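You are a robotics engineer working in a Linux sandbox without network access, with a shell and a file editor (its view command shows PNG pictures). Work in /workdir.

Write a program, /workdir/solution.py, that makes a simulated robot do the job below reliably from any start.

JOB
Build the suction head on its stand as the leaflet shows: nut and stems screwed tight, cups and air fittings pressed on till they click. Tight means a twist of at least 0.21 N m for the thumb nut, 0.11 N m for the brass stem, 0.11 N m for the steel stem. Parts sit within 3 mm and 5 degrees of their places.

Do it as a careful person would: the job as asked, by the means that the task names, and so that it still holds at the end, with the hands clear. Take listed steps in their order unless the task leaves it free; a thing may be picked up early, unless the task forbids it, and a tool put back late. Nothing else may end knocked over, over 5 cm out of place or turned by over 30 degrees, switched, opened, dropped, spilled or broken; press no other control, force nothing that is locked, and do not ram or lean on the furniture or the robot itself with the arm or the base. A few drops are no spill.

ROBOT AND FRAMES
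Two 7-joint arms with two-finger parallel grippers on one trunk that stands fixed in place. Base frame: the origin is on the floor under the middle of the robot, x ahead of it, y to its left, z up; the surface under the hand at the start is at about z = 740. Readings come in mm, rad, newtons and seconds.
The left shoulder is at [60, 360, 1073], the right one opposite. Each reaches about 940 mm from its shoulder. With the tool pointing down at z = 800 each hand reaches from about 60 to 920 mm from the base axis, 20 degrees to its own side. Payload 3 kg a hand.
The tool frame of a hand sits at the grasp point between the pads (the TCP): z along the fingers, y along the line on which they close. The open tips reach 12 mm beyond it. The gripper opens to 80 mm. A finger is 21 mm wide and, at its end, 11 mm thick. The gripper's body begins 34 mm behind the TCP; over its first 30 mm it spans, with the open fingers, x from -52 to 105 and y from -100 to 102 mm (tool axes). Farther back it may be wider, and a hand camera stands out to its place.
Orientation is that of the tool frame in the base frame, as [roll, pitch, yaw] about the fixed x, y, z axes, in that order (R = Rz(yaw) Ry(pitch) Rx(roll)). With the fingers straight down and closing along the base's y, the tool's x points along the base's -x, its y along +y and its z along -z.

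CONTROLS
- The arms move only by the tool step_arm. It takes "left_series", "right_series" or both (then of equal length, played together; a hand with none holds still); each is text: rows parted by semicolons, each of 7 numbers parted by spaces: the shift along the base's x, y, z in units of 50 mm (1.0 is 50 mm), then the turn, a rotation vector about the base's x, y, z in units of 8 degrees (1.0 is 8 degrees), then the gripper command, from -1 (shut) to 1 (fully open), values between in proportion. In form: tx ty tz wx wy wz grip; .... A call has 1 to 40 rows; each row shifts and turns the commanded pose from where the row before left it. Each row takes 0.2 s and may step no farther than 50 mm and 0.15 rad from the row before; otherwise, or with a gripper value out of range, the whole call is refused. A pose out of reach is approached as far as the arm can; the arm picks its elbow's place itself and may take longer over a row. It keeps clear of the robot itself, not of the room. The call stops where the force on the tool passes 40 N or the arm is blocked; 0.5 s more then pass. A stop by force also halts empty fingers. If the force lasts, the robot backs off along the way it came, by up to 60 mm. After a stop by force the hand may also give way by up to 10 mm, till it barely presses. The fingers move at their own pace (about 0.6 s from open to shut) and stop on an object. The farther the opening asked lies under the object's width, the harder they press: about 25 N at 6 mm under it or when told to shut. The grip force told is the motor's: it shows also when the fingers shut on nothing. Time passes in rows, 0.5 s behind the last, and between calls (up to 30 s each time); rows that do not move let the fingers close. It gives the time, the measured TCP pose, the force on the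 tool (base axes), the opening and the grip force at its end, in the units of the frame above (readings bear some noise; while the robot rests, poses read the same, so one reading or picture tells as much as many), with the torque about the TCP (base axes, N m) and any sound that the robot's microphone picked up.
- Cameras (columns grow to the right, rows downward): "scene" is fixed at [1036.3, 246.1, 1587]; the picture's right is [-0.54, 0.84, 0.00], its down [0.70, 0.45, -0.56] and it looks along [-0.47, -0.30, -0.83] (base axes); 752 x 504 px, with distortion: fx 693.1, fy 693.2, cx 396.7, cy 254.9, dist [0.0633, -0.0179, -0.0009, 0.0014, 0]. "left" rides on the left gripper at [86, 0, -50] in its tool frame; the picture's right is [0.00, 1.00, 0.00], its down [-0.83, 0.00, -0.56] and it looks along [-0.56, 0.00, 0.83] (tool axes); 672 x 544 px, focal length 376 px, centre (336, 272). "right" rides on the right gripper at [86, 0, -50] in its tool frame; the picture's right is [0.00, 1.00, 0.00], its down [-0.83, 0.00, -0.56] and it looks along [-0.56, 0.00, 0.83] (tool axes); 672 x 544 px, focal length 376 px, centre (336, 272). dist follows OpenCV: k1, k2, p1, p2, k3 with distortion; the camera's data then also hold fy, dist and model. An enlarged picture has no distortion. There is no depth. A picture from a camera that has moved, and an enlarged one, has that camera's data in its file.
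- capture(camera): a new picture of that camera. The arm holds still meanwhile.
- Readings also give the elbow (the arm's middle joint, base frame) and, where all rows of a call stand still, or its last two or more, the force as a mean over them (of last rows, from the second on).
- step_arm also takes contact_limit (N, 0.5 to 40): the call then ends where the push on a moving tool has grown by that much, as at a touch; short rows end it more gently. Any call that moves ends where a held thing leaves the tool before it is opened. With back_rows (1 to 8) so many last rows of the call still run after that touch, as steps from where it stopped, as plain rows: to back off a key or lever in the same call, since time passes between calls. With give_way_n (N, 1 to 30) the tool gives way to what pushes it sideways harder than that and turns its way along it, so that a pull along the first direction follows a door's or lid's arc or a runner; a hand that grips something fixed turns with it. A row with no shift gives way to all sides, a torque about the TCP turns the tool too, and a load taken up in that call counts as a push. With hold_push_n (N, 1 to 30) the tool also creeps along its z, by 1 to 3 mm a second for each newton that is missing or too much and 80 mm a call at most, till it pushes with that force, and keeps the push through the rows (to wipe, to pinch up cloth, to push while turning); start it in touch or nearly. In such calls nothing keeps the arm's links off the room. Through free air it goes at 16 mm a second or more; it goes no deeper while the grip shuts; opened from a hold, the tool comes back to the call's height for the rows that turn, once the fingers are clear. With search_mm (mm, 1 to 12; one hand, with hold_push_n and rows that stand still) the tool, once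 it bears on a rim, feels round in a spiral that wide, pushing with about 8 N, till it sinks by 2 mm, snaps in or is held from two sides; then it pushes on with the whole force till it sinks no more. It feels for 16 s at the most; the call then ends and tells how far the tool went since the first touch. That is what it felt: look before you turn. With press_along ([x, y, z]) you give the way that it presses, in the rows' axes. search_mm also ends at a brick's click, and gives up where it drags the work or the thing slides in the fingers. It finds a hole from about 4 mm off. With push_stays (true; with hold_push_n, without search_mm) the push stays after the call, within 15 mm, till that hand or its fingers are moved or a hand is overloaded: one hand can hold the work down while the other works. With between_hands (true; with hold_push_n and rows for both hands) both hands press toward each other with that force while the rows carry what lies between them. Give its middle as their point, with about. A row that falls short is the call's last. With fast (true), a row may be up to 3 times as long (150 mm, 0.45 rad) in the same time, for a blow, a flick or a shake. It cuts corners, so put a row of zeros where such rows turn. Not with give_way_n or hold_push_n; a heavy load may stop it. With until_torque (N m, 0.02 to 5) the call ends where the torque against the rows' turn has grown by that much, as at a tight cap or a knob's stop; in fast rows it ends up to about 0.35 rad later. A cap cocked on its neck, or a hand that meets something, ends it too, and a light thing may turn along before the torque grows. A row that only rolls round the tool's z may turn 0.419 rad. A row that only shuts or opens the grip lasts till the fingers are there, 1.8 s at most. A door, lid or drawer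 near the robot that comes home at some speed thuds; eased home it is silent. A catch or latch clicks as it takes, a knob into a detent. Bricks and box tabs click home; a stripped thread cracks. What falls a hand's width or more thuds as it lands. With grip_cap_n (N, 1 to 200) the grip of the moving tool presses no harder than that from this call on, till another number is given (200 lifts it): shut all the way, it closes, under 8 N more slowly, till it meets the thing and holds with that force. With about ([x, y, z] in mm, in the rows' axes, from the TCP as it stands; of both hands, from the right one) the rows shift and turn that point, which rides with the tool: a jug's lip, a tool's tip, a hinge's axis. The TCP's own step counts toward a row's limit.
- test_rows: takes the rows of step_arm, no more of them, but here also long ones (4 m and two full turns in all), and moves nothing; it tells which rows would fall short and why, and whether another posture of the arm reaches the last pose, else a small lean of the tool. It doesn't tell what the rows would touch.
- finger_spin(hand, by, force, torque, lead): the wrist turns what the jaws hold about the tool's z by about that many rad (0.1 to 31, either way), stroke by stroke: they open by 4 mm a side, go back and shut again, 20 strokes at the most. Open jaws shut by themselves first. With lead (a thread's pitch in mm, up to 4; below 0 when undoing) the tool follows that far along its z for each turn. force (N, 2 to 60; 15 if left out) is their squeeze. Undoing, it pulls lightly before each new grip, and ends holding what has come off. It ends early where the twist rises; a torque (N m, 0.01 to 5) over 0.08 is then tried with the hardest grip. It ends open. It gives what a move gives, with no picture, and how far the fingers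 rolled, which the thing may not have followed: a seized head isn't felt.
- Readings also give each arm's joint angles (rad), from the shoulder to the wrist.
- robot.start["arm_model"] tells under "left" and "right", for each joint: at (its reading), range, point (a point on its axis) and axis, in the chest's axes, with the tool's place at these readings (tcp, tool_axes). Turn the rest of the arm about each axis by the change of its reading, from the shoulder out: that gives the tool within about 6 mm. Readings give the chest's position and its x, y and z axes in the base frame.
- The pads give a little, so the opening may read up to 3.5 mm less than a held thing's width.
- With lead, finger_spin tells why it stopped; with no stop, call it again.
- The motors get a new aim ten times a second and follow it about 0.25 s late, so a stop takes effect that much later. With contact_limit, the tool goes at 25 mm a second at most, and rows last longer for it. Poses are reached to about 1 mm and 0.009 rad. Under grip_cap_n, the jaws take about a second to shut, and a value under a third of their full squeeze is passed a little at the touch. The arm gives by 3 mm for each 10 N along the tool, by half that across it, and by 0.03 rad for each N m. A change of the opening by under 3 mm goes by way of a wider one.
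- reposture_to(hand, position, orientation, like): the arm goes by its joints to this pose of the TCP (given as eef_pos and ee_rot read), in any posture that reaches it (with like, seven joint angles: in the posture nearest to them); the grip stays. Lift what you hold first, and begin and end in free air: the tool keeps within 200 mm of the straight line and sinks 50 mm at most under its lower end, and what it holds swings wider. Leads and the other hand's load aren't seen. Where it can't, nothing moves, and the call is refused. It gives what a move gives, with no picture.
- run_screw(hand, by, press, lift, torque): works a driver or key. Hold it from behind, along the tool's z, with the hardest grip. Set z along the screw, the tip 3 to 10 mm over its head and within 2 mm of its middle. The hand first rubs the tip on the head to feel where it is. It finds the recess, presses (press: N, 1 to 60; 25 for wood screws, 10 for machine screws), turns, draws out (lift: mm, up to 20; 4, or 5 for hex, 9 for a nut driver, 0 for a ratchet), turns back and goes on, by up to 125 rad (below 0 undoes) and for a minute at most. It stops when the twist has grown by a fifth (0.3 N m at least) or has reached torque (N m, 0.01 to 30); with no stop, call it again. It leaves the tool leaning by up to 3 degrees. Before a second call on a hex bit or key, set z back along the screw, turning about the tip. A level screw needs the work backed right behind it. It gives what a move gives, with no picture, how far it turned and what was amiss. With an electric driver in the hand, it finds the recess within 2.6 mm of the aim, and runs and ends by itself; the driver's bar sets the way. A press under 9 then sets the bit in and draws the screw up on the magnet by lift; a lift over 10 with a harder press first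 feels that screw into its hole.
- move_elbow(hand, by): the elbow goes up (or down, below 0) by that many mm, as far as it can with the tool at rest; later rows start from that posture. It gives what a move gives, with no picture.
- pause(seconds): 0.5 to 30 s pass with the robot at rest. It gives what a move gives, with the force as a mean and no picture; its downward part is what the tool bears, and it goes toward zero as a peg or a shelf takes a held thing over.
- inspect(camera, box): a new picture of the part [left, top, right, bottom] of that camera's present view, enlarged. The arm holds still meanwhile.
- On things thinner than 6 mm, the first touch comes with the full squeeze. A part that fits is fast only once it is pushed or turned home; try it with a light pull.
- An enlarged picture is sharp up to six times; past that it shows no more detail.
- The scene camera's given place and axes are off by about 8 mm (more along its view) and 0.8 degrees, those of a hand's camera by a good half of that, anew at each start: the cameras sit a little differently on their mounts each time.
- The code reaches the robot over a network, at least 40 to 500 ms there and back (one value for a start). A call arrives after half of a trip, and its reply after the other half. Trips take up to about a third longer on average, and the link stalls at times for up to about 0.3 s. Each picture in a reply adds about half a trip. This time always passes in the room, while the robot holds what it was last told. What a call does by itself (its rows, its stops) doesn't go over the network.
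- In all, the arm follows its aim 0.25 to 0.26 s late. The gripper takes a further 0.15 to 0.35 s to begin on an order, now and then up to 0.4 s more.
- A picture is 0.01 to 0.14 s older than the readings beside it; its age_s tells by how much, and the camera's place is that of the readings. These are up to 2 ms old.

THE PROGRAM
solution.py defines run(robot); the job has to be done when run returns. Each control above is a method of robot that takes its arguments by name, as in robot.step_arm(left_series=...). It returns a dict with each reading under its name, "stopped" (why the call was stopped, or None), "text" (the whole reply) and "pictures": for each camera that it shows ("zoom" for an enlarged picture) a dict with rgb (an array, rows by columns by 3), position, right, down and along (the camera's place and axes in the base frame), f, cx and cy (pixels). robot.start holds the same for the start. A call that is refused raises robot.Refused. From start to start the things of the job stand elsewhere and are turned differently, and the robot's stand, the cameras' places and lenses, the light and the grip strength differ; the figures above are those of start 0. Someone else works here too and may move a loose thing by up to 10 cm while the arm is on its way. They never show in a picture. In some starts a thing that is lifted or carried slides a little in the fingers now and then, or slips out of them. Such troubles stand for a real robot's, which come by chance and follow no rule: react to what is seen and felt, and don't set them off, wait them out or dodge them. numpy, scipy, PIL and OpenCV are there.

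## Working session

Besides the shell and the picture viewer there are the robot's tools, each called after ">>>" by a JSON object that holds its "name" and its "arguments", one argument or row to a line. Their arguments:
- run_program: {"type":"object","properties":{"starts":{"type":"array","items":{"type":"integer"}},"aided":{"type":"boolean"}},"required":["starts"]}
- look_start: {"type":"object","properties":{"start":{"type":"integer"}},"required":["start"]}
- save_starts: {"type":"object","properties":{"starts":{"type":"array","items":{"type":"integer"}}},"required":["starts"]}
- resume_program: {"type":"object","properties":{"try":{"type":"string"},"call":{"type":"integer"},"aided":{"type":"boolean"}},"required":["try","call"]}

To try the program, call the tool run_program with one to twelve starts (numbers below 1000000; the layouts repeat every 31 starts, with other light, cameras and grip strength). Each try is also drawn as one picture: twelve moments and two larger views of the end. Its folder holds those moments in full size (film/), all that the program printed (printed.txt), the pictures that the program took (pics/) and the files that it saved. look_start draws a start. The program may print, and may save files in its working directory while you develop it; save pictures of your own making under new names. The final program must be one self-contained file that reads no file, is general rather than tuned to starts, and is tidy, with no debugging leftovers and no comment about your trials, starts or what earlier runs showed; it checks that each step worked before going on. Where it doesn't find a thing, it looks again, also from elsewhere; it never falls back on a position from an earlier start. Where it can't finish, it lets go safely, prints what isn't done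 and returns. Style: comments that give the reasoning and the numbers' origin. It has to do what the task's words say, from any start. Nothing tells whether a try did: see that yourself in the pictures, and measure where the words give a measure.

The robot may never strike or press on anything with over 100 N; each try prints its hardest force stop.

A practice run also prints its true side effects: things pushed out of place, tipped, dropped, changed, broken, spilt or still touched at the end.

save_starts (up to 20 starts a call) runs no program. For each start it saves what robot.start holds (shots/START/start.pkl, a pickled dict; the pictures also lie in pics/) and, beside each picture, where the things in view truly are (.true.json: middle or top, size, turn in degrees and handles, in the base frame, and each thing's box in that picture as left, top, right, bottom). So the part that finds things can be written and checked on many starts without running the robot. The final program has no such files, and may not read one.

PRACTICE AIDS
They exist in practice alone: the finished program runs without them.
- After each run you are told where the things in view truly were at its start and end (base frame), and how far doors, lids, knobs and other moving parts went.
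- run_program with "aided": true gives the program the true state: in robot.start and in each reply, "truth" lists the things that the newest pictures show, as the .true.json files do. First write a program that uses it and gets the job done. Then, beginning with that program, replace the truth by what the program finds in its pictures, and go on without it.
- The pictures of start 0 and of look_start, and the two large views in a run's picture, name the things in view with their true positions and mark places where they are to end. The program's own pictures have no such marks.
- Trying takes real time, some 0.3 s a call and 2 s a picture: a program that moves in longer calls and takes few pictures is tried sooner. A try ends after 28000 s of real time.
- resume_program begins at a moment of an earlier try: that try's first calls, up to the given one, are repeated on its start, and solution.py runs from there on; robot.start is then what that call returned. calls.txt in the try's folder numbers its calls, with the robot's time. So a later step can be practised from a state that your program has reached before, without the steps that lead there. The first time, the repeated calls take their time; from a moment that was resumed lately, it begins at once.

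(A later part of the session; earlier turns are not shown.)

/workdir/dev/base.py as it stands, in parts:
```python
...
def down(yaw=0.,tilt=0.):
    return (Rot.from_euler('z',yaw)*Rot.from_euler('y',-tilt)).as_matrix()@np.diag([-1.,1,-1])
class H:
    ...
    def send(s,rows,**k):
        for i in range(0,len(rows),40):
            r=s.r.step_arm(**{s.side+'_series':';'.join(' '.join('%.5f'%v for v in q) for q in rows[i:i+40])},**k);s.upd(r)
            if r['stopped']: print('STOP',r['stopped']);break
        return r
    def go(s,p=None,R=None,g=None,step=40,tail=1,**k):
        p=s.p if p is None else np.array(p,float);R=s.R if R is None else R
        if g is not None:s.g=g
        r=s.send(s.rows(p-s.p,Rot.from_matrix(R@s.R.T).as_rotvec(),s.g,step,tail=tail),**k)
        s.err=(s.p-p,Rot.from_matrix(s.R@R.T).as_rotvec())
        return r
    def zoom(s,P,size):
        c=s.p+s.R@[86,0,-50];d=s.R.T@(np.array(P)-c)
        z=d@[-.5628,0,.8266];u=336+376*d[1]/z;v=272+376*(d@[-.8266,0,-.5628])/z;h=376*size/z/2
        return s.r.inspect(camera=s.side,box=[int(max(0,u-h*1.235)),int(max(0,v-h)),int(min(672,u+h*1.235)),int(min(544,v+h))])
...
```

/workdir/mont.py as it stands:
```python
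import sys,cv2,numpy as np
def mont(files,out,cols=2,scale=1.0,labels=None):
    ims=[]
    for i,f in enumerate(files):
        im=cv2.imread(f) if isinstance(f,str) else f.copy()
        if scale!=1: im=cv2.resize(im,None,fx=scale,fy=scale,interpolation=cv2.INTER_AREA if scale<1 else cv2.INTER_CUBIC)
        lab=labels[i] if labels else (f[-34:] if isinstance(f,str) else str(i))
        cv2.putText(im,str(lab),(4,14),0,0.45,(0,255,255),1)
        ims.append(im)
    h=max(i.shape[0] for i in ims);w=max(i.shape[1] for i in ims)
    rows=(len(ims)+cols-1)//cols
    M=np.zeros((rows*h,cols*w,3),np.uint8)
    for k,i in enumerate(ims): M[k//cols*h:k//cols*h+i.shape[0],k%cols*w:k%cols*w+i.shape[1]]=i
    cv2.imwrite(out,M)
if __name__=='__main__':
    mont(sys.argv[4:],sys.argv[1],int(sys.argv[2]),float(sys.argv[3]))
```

View /workdir/v/a.png

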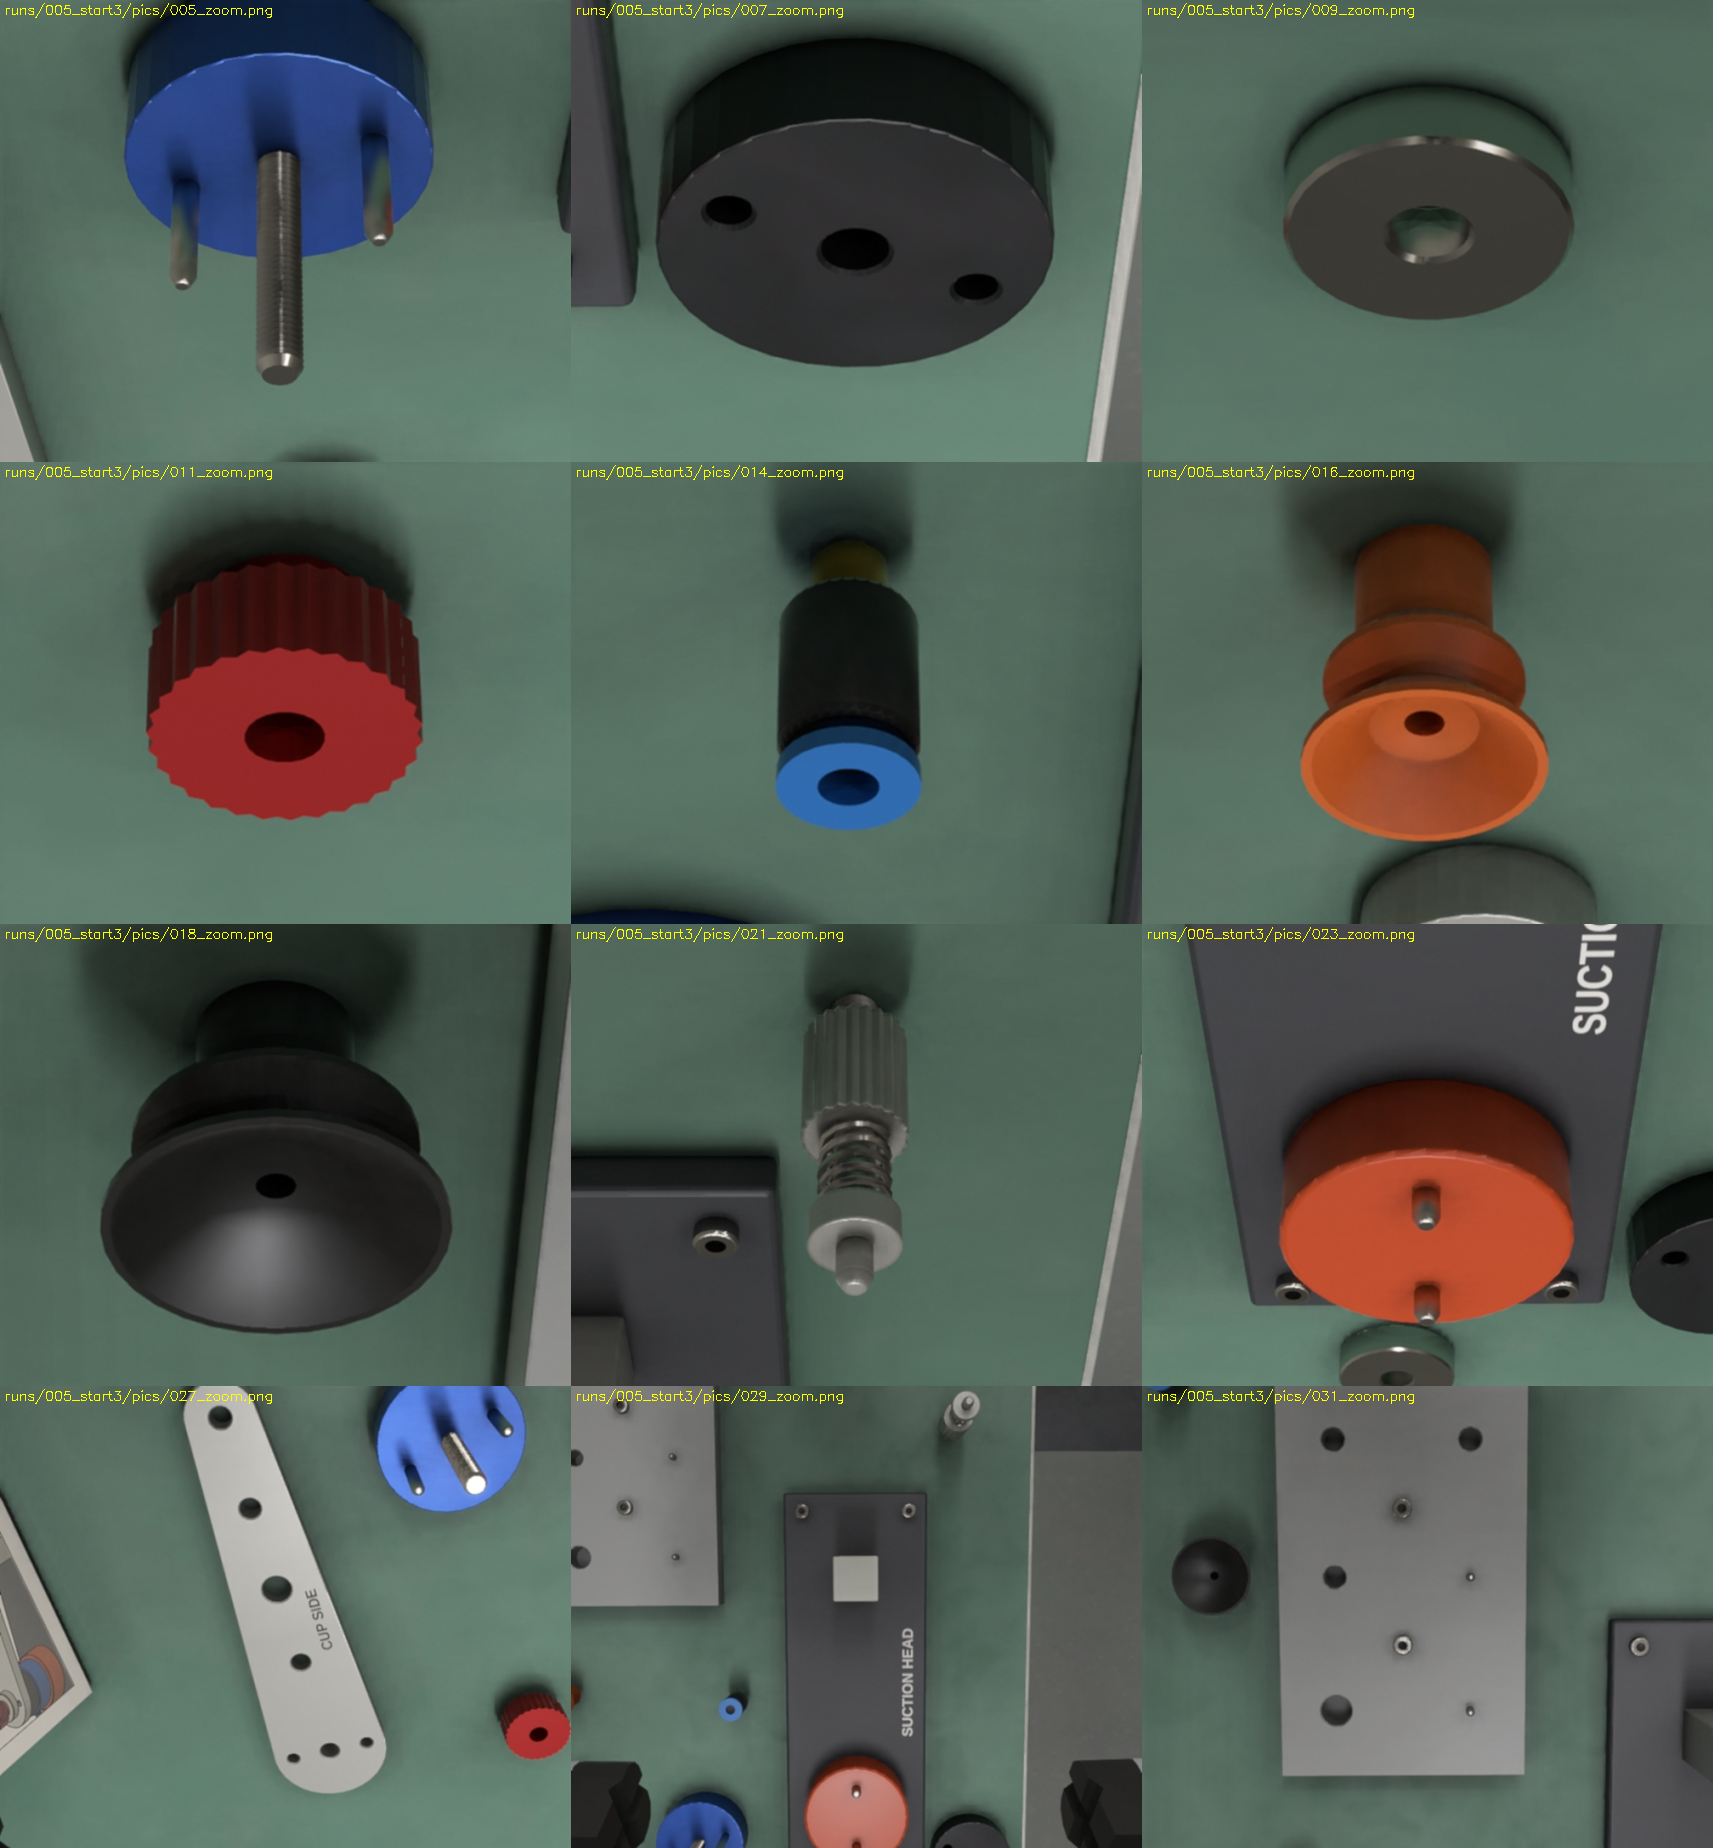

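```bash
cd /workdir; cat > dev/e1.py <<'E'
def look(h,P,d,size,yaw=0,tilt=0,off=(0,0)):
    R=down(yaw,tilt);P=np.array(P,float)
    p=P-R@(np.array([-.5628,0,.8266])*d+[86,0,-50]+off[0]*np.array([0,1,0])+off[1]*np.array([-.8266,0,-.5628]))
    h.go(p,R);print(h.err)
    return h.zoom(P,size)
def run(robot):
    L=H(robot,'left');Rr=H(robot,'right')
    Rr.go([400,-420,1150],down(0))
    D=np.array([638,62,770])
    def cal(h,yaws):
        for yaw,tilt,d,off in yaws:
            look(h,D,d,90,yaw,tilt,off)
            if h is L: h.zoom([470,62,790],110)
    cal(L,[(0,-.4,250,(0,0)),(0,0,250,(90,0)),(0,-.3,250,(-90,0)),(.9,-.3,250,(0,-60)),(1.5,-.2,220,(0,0)),(0,-.3,200,(0,0)),(-1.5,-.2,250,(0,0)),(-2.6,-.3,250,(50,0)),(-1.3,0,280,(0,0))])
    L.go([450,330,1050],down(0))
    Rr.go([500,-100,1100],down(0))
    cal(Rr,[(0,-.4,250,(0,0)),(0,0,250,(90,0)),(0,-.3,250,(-90,0)),(.9,-.3,250,(0,-60)),(1.5,-.2,220,(0,0)),(0,-.3,200,(0,0)),(-1.2,-.2,250,(0,0))])
    Rr.go([400,-200,1100],down(0))
    for P,z,w in (([708,-50],773,20),([722,125],754,52),([779,41],753,32),([617,-26],763,14),([615,-138],764,24),([464,-172],764,34),([445,110],770,18),([345,-106],770,22),([800,-40],756,30)):
        if P[0]==800: continue
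        yaw=np.radians(19+(0 if w!=20 else 0)) if w==20 else (0 if P[1]>-100 else -1.2)
        if P[0]==722: yaw=-1.57
        g=min(1,(w+16)/40-1)
        L.go(P+[880],down(yaw),g);L.go(P+[z+30]);L.go(P+[z],step=10,contact_limit=5);L.go(P+[z]);
        r=L.send([[0]*6+[-1]]);L.g=-1
        print(P,L.p,L.w,r['left_finger_force'])
        p0=L.p.copy();R0=L.R.copy()
        L.go(L.p+[0,0,120],step=25)
        L.go([520,60,1000],down(0))
        L.zoom(L.p,70)
        c=L.p+[0,0,-8 if w!=20 else -15]
        look(Rr,c,200,90,1.0,0.973)
        L.go(R=down(-.6));Rr.zoom(c,90)
        L.go(R=Rot.from_rotvec(np.array([np.sin(1.),-np.cos(1.),0])*-0.9).as_matrix()@down(-.6));Rr.zoom(L.p+L.R[:,2]*15,90)
        L.go(R=down(0))
        Rr.go([400,-200,1100],down(0))
        L.go(p0+[0,0,120],R0);L.go(p0+[0,0,10]);L.go(p0,step=5,contact_limit=3)
        L.send([[0]*6+[g]]);L.g=g;L.go(L.p+[0,0,120],step=20)
E
cat dev/base.py dev/e1.py > solution.py
```

```text
(no output)
```

>>> {"name": "run_program", "arguments": {
  "starts": [3]
}}

```text
start 3: the program crashed; ended at 16 s after 19 calls; force stops 0; side effects: none; picture: runs/006_start3/film.png
truly, at the start (base frame, mm): tool flange middle [708.0, -50.0, 772.0], turned 19.0 degrees; spacer middle [722.0, 125.0, 747.0], turned 153.0 degrees; tool arm middle [766.0, -134.0, 745.0], turned 179.0 degrees; thick washer middle [779.0, 41.0, 744.0], turned 3.0 degrees; brass stem middle [345.0, -106.0, 770.0], turned -17.0 degrees; suction cup middle [464.0, -172.0, 753.0], turned 169.0 degrees; steel stem middle [445.0, 110.0, 770.0], turned 107.0 degrees; suction cup middle [615.0, -138.0, 753.0], turned -72.0 degrees; air fitting middle [617.0, -26.0, 754.0], turned 94.0 degrees; air fitting middle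 [379.0, -191.0, 754.0], turned -18.0 degrees; thumb nut middle [854.0, -40.0, 749.0], turned -154.0 degrees; leaflet middle [566.0, -320.0, 873.0], turned 178.0 degrees
truly, at the end (base frame, mm): tool flange middle [708.0, -50.0, 772.0], turned 19.0 degrees; spacer middle [722.0, 125.0, 747.0], turned 153.0 degrees; tool arm middle [766.0, -134.0, 745.0], turned 179.0 degrees; thick washer middle [779.0, 41.0, 744.0], turned 3.0 degrees; brass stem middle [345.0, -106.0, 770.0], turned -17.0 degrees; suction cup middle [464.0, -172.0, 753.0], turned 169.0 degrees; steel stem middle [445.0, 110.0, 770.0], turned 107.0 degrees; suction cup middle [615.0, -138.0, 753.0], turned -72.0 degrees; air fitting middle [617.0, -26.0, 754.0], turned 94.0 degrees; air fitting middle [379.0, -191.0, 754.0], turned -18.0 degrees; thumb nut middle [854.0, -40.0, 749.0], turned -154.0 degrees; leaflet middle [566.0, -320.0, 873.0], turned 178.0 degrees
(array([-0.82, -1.9 ,  0.01]), array([ 0.,  0., -0.]))
(array([ 0.4 ,  0.6 , -0.55]), array([-0.01,  0.  ,  0.  ]))
(array([-0.14,  1.6 ,  0.08]), array([ 0.01, -0.  , -0.  ]))
(array([ 0.45, -0.16, -0.12]), array([ 0., -0., -0.]))
(array([ 1.27, -0.86, -0.04]), array([-0.,  0.,  0.]))
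(array([-1.71,  1.3 , -0.32]), array([ 0.,  0., -0.]))
Traceback (most recent call last):
  File "solution.py", line 48, in run
    cal(L,[(0,-.4,250,(0,0)),(0,0,250,(90,0)),(0,-.3,250,(-90,0)),(.9,-.3,250,(0,-60)),(1.5,-.2,220,(0,0)),(0,-.3,200,(0,0)),(-1.5,-.2,250,(0,0)),(-2.6,-.3,250,(50,0)),(-1.3,0,280,(0,0))])
    ~~~^^^^^^^^^^^^^^^^^^^^^^^^^^^^^^^^^^^^^^^^^^^^^^^^^^^^^^^^^^^^^^^^^^^^^^^^^^^^^^^^^^^^^^^^^^^^^^^^^^^^^^^^^^^^^^^^^^^^^^^^^^^^^^^^^^^^^^^^^^^^^^^^^^^^^^^^^^^^^^^^^^^^^^^^^^^^^^^^^^^^^
  File "solution.py", line 47, in cal
    if h is L: h.zoom([470,62,790],110)
               ~~~~~~^^^^^^^^^^^^^^^^^^
  File "solution.py", line 32, in zoom
    return s.r.inspect(camera=s.side,box=[int(max(0,u-h*1.235)),int(max(0,v-h)),int(min(672,u+h*1.235)),int(min(544,v+h))])
           ~~~~~~~~~~~^^^^^^^^^^^^^^^^^^^^^^^^^^^^^^^^^^^^^^^^^^^^^^^^^^^^^^^^^^^^^^^^^^^^^^^^^^^^^^^^^^^^^^^^^^^^^^^^^^^^^
Refused: -6 is not a number from 0 to 544
```

```bash
cd /workdir; python3 - <<'E'
s=open('dev/base.py').read()
s=s.replace("        return s.r.inspect(","        if not(10<u<662 and 10<v<534 and z>0): return None\n        return s.r.inspect(")
open('dev/base.py','w').write(s)
E
cat dev/base.py dev/e1.py > solution.py
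```

```text
(no output)
```

>>> {"name": "run_program", "arguments": {
  "starts": [3],
  "aided": true
}}

```text
start 3: the program ran to its end; ended at 303 s after 208 calls; force stops 2, the hardest at 51 N; side effects: none; picture: runs/007_start3/film.png
truly, at the start (base frame, mm): tool flange middle [708.0, -50.0, 772.0], turned 19.0 degrees; spacer middle [722.0, 125.0, 747.0], turned 153.0 degrees; tool arm middle [766.0, -134.0, 745.0], turned 179.0 degrees; thick washer middle [779.0, 41.0, 744.0], turned 3.0 degrees; brass stem middle [345.0, -106.0, 770.0], turned -17.0 degrees; suction cup middle [464.0, -172.0, 753.0], turned 169.0 degrees; steel stem middle [445.0, 110.0, 770.0], turned 107.0 degrees; suction cup middle [615.0, -138.0, 753.0], turned -72.0 degrees; air fitting middle [617.0, -26.0, 754.0], turned 94.0 degrees; air fitting middle [379.0, -191.0, 754.0], turned -18.0 degrees; thumb nut middle [854.0, -40.0, 749.0], turned -154.0 degrees; leaflet middle [566.0, -320.0, 873.0], turned 178.0 degrees
truly, at the end (base frame, mm): tool flange middle [713.0, -65.0, 772.0], turned 20.0 degrees; spacer middle [724.0, 125.0, 747.0], turned 153.0 degrees; tool arm middle [766.0, -134.0, 745.0], turned 179.0 degrees; thick washer middle [779.0, 41.0, 744.0], turned 4.0 degrees; brass stem middle [345.0, -106.0, 770.0], turned -17.0 degrees; suction cup middle [449.0, -178.0, 752.0], turned -82.0 degrees; steel stem middle [446.0, 93.0, 749.0], turned -176.0 degrees; suction cup middle [616.0, -138.0, 753.0], turned -73.0 degrees; air fitting middle [618.0, -28.0, 755.0], turned 95.0 degrees; air fitting middle [379.0, -191.0, 754.0], turned -18.0 degrees; thumb nut middle [854.0, -40.0, 749.0], turned -154.0 degrees; leaflet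 middle [567.0, -331.0, 873.0], turned 179.0 degrees
.25,  0.64, -0.89]), array([ 0., -0.,  0.]))
STOP stopped in row 2 (left hand): the force on the tool changed by as much as was asked; the commanded pose now lies on the row's line, as far along as the tool got
[708, -50] [710.  -50.4 787.8] 23.3 33.4
(array([-0.52,  0.59, -0.35]), array([ 0.,  0., -0.]))
[722, 125] [723.  124.9 753.4] 51.2 34.6
(array([ 0.98, -0.71, -1.25]), array([-0., -0., -0.]))
STOP stopped in row 4 (left hand): the force on the tool changed by as much as was asked; the commanded pose now lies on the row's line, as far along as the tool got
[779, 41] [778.8  41.  752.6] 30.8 33.4
(array([ 0.68,  0.69, -0.55]), array([-0.  , -0.01,  0.  ]))
[617, -26] [616.2 -26.9 763.1] 13.0 33.5
STOP stopped in row 11 (right hand): the arm was blocked; the commanded pose is now the measured one
(array([-0.42, -0.71, -0.45]), array([-0., -0., -0.]))
[615, -138] [ 614.4 -138.   763.5] 22.3 34.1
STOP stopped in row 11 (right hand): the arm was blocked; the commanded pose is now the measured one
(array([-0.42, -3.41,  1.45]), array([-0.02,  0.02, -0.02]))
STOP stopped in row 4 (left hand): the force on the tool changed by as much as was asked; the commanded pose now lies on the row's line, as far along as the tool got
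[464, -172] [ 464.2 -172.3  764.2] 32.1 34.1
(array([ -4.62,  61.79, 219.05]), array([-0.49,  0.89, -0.91]))
STOP stopped in row 2 (left hand): the force on the tool changed by as much as was asked; the commanded pose now lies on the row's line, as far along as the tool got
STOP stopped in row 1 (left hand): the force on the tool changed by as much as was asked; the commanded pose now lies on the row's line, as far along as the tool got
STOP stopped in row 2 (left hand): the force on the tool passed its limit at 51 N (the readings are from after the stop); the commanded pose is now the measured one
[445, 110] [445.7 105.6 803.5] 0.0 26.8
STOP stopped in row 11 (right hand): the arm was blocked; the commanded pose is now the measured one
(array([-1.82, -9.11,  3.15]), array([-0.04,  0.04, -0.05]))
[345, -106] [370.7 -52.7 888.4] 0.1 27.0
(array([-0.32, -0.71,  0.55]), array([-0.,  0., -0.]))
STOP stopped in row 3 (left hand): the force on the tool changed by as much as was asked (hand on the other arm); the commanded pose now lies on the row's line, as far along as the tool got
STOP stopped in row 6 (right hand): the force on the tool passed its limit at 40 N (the readings are from after the stop); the commanded pose is now the measured one
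```

```bash
cd /workdir; ls runs/007_start3/pics/*zoom.png | wc -l;  python3 mont.py v/a.png 4 0.62 $(ls runs/007_start3/pics/*zoom.png | tail -32 | head -24); head -30 runs/007_start3/printed.txt | tail -16
```

```text
52
(array([ 0.29, -0.6 ,  0.48]), array([-0.  , -0.  , -0.01]))
(array([-1.25,  0.64, -0.89]), array([ 0., -0.,  0.]))
STOP stopped in row 2 (left hand): the force on the tool changed by as much as was asked; the commanded pose now lies on the row's line, as far along as the tool got
[708, -50] [710.  -50.4 787.8] 23.3 33.4
(array([-0.52,  0.59, -0.35]), array([ 0.,  0., -0.]))
[722, 125] [723.  124.9 753.4] 51.2 34.6
(array([ 0.98, -0.71, -1.25]), array([-0., -0., -0.]))
STOP stopped in row 4 (left hand): the force on the tool changed by as much as was asked; the commanded pose now lies on the row's line, as far along as the tool got
[779, 41] [778.8  41.  752.6] 30.8 33.4
(array([ 0.68,  0.69, -0.55]), array([-0.  , -0.01,  0.  ]))
[617, -26] [616.2 -26.9 763.1] 13.0 33.5
STOP stopped in row 11 (right hand): the arm was blocked; the commanded pose is now the measured one
(array([-0.42, -0.71, -0.45]), array([-0., -0., -0.]))
[615, -138] [ 614.4 -138.   763.5] 22.3 34.1
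STOP stopped in row 11 (right hand): the arm was blocked; the commanded pose is now the measured one
(array([-0.42, -3.41,  1.45]), array([-0.02,  0.02, -0.02]))
```

View /workdir/v/a.png

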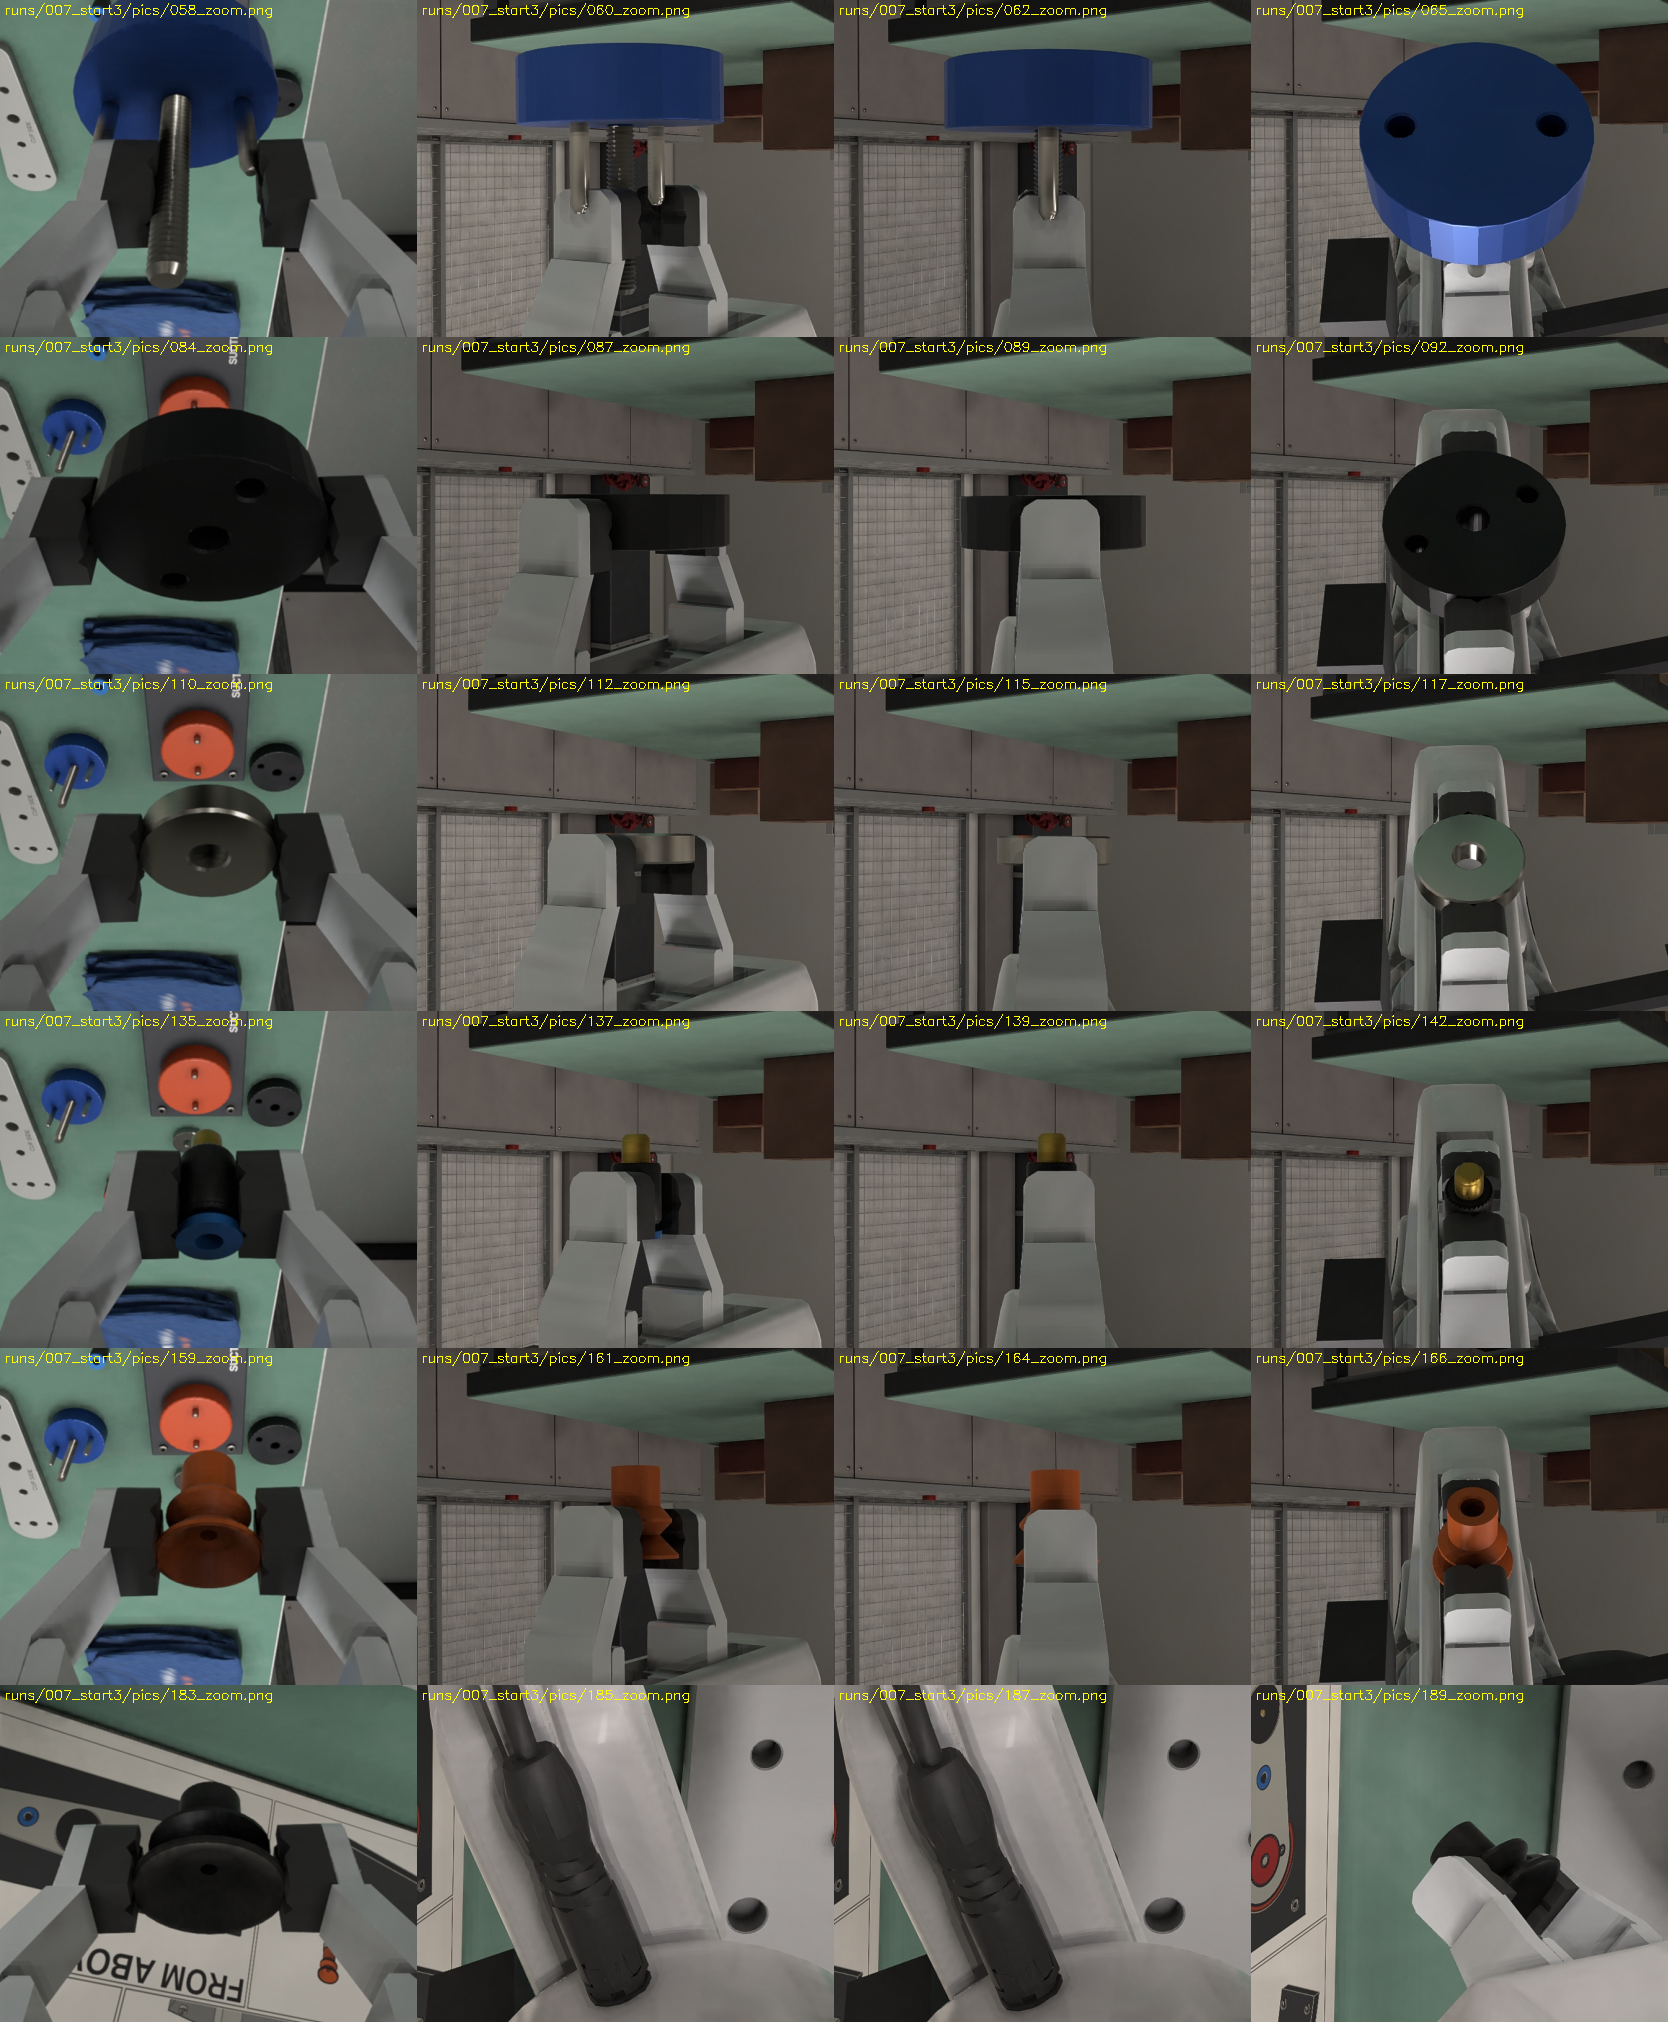

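```bash
cd /workdir; python3 - <<'E'
import pickle,numpy as np
from scipy.spatial.transform import Rotation as Rot
np.set_printoptions(precision=3,suppress=True,linewidth=200)
for s in range(0,31,3):
    st=pickle.load(open(f'shots/{s}/start.pkl','rb'))
    for h in('left','right'):
        p=st['pictures'][h];R=Rot.from_euler('xyz',st[h+'_ee_rot']).as_matrix()
        print(s,h,R.T@(p['position']-st[h+'_eef_pos']),R.T@p['along'],p['f'],p['cx'],p['cy'],p['rgb'].shape,p.get('dist'),end=' | ')
    p=st['pictures']['scene'];print(p['f'],p['rgb'].shape,p['dist'][:2])
E
cat runs/007_start3/pics/060_zoom.json; echo; head -40 runs/007_start3/calls.txt | tr '\n' ';'; ls runs/007_start3/pics/*zoom.png | head -21 | xargs -n1 basename | tr '\n' ' '
```

```text
0 left [ 85.8     0.456 -50.8  ] [-0.563 -0.     0.827] 375.6 336.0 272.0 (544, 672, 3) None | 0 right [ 86.2     0.081 -49.9  ] [-0.563 -0.001  0.826] 375.6 336.0 272.0 (544, 672, 3) None | 693.1 (504, 752, 3) [ 0.063 -0.018]
3 left [ 86.6    -0.569 -50.7  ] [-0.561 -0.001  0.828] 375.6 336.0 272.0 (544, 672, 3) None | 3 right [ 86.1    -0.079 -50.   ] [-0.561 -0.001  0.828] 375.6 336.0 272.0 (544, 672, 3) None | 693.0 (504, 752, 3) [ 0.063 -0.018]
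6 left [ 85.7    -0.265 -50.7  ] [-0.562 -0.     0.827] 375.6 336.0 272.0 (544, 672, 3) None | 6 right [ 86.1     0.085 -49.9  ] [-0.562 -0.001  0.827] 375.6 336.0 272.0 (544, 672, 3) None | 619.4 (504, 752, 3) [ 0.063 -0.018]
9 left [ 86.     -0.721 -50.6  ] [-0.563 -0.001  0.826] 375.6 336.0 272.0 (544, 672, 3) None | 9 right [ 86.2     0.178 -49.7  ] [-0.563 -0.001  0.826] 375.6 336.0 272.0 (544, 672, 3) None | 693.1 (504, 752, 3) [ 0.063 -0.018]
12 left [ 85.7     0.544 -50.9  ] [-0.562  0.001  0.827] 375.6 336.0 272.0 (544, 672, 3) None | 12 right [ 86.3    -0.169 -49.8  ] [-0.562  0.001  0.827] 375.6 336.0 272.0 (544, 672, 3) None | 582.6 (504, 752, 3) [ 0.063 -0.018]
15 left [ 86.7     0.115 -50.9  ] [-0.562 -0.001  0.827] 375.6 336.0 272.0 (544, 672, 3) None | 15 right [ 86.1    -0.195 -50.2  ] [-0.562 -0.001  0.827] 375.6 336.0 272.0 (544, 672, 3) None | 438.5 (504, 752, 3) [ 0.063 -0.018]
18 left [ 85.8     0.319 -50.4  ] [-0.561  0.001  0.827] 375.6 336.0 272.0 (544, 672, 3) None | 18 right [ 86.3     0.315 -49.8  ] [-0.561 -0.     0.828] 375.6 336.0 272.0 (544, 672, 3) None | 625.7 (504, 752, 3) [ 0.063 -0.018]
21 left [ 86.9     0.079 -51.1  ] [-0.561  0.001  0.828] 375.6 336.0 272.0 (544, 672, 3) None | 21 right [ 86.5    -0.015 -50.1  ] [-0.561  0.001  0.828] 375.6 336.0 272.0 (544, 672, 3) None | 640.1 (504, 752, 3) [ 0.063 -0.018]
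24 left [ 85.5     0.419 -50.8  ] [-0.562 -0.002  0.827] 375.6 336.0 272.0 (544, 672, 3) None | 24 right [ 86.2     0.278 -49.9  ] [-0.562 -0.002  0.827] 375.6 336.0 272.0 (544, 672, 3) None | 693.1 (504, 752, 3) [ 0.063 -0.018]
27 left [ 85.5    -0.081 -50.8  ] [-0.562 -0.     0.827] 375.6 336.0 272.0 (544, 672, 3) None | 27 right [ 86.      0.064 -49.7  ] [-0.562 -0.002  0.827] 375.6 336.0 272.0 (544, 672, 3) None | 602.7 (504, 752, 3) [ 0.063 -0.018]
30 left [ 86.8    -0.331 -50.9  ] [-0.563  0.001  0.827] 375.6 336.0 272.0 (544, 672, 3) None | 30 right [ 86.     -0.019 -50.2  ] [-0.562  0.     0.827] 375.6 336.0 272.0 (544, 672, 3) None | 675.9 (504, 752, 3) [ 0.063 -0.018]
{"position": [409.9, -108.2, 983.3], "right": [-0.8408, 0.5414, 0.0029], "down": [0.003, -0.0006, 1.0], "along": [0.5414, 0.8408, -0.0011], "f": 1201.9, "cx": 342.4, "cy": 272.0, "age_s": 0.122}
1 2.1 s step_arm;2 4.2 s step_arm;3 4.3 s inspect;4 5.7 s step_arm;5 5.8 s inspect;6 7.6 s step_arm;7 7.7 s inspect;8 10.0 s step_arm;9 10.1 s inspect;10 11.9 s step_arm;11 12.0 s inspect;12 12.1 s inspect;13 15.2 s step_arm;14 15.2 s inspect;15 18.3 s step_arm;16 18.4 s inspect;17 18.5 s inspect;18 20.9 s step_arm;19 21.0 s inspect;20 21.1 s inspect;21 24.0 s step_arm;22 24.1 s inspect;23 24.2 s inspect;24 27.0 s step_arm;25 29.6 s step_arm;26 32.1 s step_arm;27 32.2 s inspect;28 34.0 s step_arm;29 34.1 s inspect;30 36.1 s step_arm;31 36.2 s inspect;32 37.0 s step_arm;33 37.1 s inspect;34 40.2 s step_arm;35 40.2 s inspect;36 43.3 s step_arm;37 43.4 s inspect;38 46.0 s step_arm;39 46.1 s inspect;40 49.1 s step_arm;003_zoom.png 006_zoom.png 008_zoom.png 010_zoom.png 013_zoom.png 014_zoom.png 016_zoom.png 019_zoom.png 020_zoom.png 022_zoom.png 023_zoom.png 026_zoom.png 027_zoom.png 032_zoom.png 034_zoom.png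 037_zoom.png 039_zoom.png 041_zoom.png 044_zoom.png 046_zoom.png 058_zoom.png 
```

```bash
mkdir -p /workdir/src; cd /workdir; cat > dev/cal0.py <<'E'
import numpy as np,cv2,json,glob,sys
from scipy.spatial.transform import Rotation as Rot
from scipy.optimize import least_squares
from scipy.ndimage import map_coordinates
np.set_printoptions(precision=3,suppress=True,linewidth=200)
def load(f):
    j=json.load(open(f[:-4]+'.json'));j['rgb']=cv2.imread(f)[...,::-1].copy()
    U,_,V=np.linalg.svd(np.column_stack([j['right'],j['down'],j['along']]));j['R']=U@V;j['C']=np.array(j['position']);j['file']=f;return j
def proj(v,P,c):
    R=v['R']@Rot.from_rotvec(c[:3]).as_matrix();C=v['C']+v['R']@c[3:6]
    d=(P-C)@R;return d[...,:2]/d[...,2:]*v['f']+[v['cx'],v['cy']]
def rim(v):
    im=cv2.GaussianBlur(v['rgb'],(0,0),1).astype(float)
    m=((im[...,0]>1.45*im[...,1])&(im[...,0]>140)).astype('u1')
    n,l,st,_=cv2.connectedComponentsWithStats(m);k=1+st[1:,4].argmax()
    c=max(cv2.findContours((l==k).astype('u1'),cv2.RETR_EXTERNAL,cv2.CHAIN_APPROX_NONE)[0],key=len)[:,0]
    return c[::6].astype(float)
if __name__=='__main__':
    L=[3,6,8,10,13,16,19,22,26];Rn=[32,34,37,39,41,44,46]
    V=[load(f'runs/007_start3/pics/{i:03d}_zoom.png') for i in L+Rn]
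    E=[rim(v) for v in V]
    def res(x):
        out=[]
        for i,(v,e) in enumerate(zip(V,E)):
            c=x[4:10] if i<len(L) else x[10:16]
            R=v['R']@Rot.from_rotvec(c[:3]).as_matrix();C=v['C']+v['R']@c[3:6]
            d=np.c_[(e+.5-[v['cx'],v['cy']])/v['f'],np.ones(len(e))]@R.T
            P=C+d*((x[2]-C[2])/d[:,2:]);out.append(np.linalg.norm(P[:,:2]-x[:2],axis=1)-x[3])
        return out
    x=np.r_[638,62,770,30,np.zeros(12)]
    for fs in (3,1,.2):
        x=least_squares(lambda x:np.concatenate(res(x)),x,loss='cauchy',f_scale=fs).x
    print(x[:4],x[4:10],x[10:]);print([round(float(np.median(abs(r))),2) for r in res(x)])
    np.save('dev/cal3.npy',x)
    from mont import mont
    ims=[]
    for i,v in enumerate(V):
        a=np.linspace(0,6.283,60);P=np.c_[x[0]+x[3]*np.cos(a),x[1]+x[3]*np.sin(a),a*0+x[2]]
        im=v['rgb'][...,::-1].copy()
        for u in proj(v,P,x[4:10] if i<len(L) else x[10:]):cv2.circle(im,tuple(u.astype(int)),2,(0,255,0),-1)
        ims.append(im)
    mont(ims,'v/a.png',4,.5)
E
PYTHONPATH=. python3 dev/cal0.py
```

```text
Traceback (most recent call last):
  File "/workdir/dev/cal0.py", line 1, in <module>
    import numpy as np,cv2,json,glob,sys
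ModuleNotFoundError: No module named 'cv2'
```

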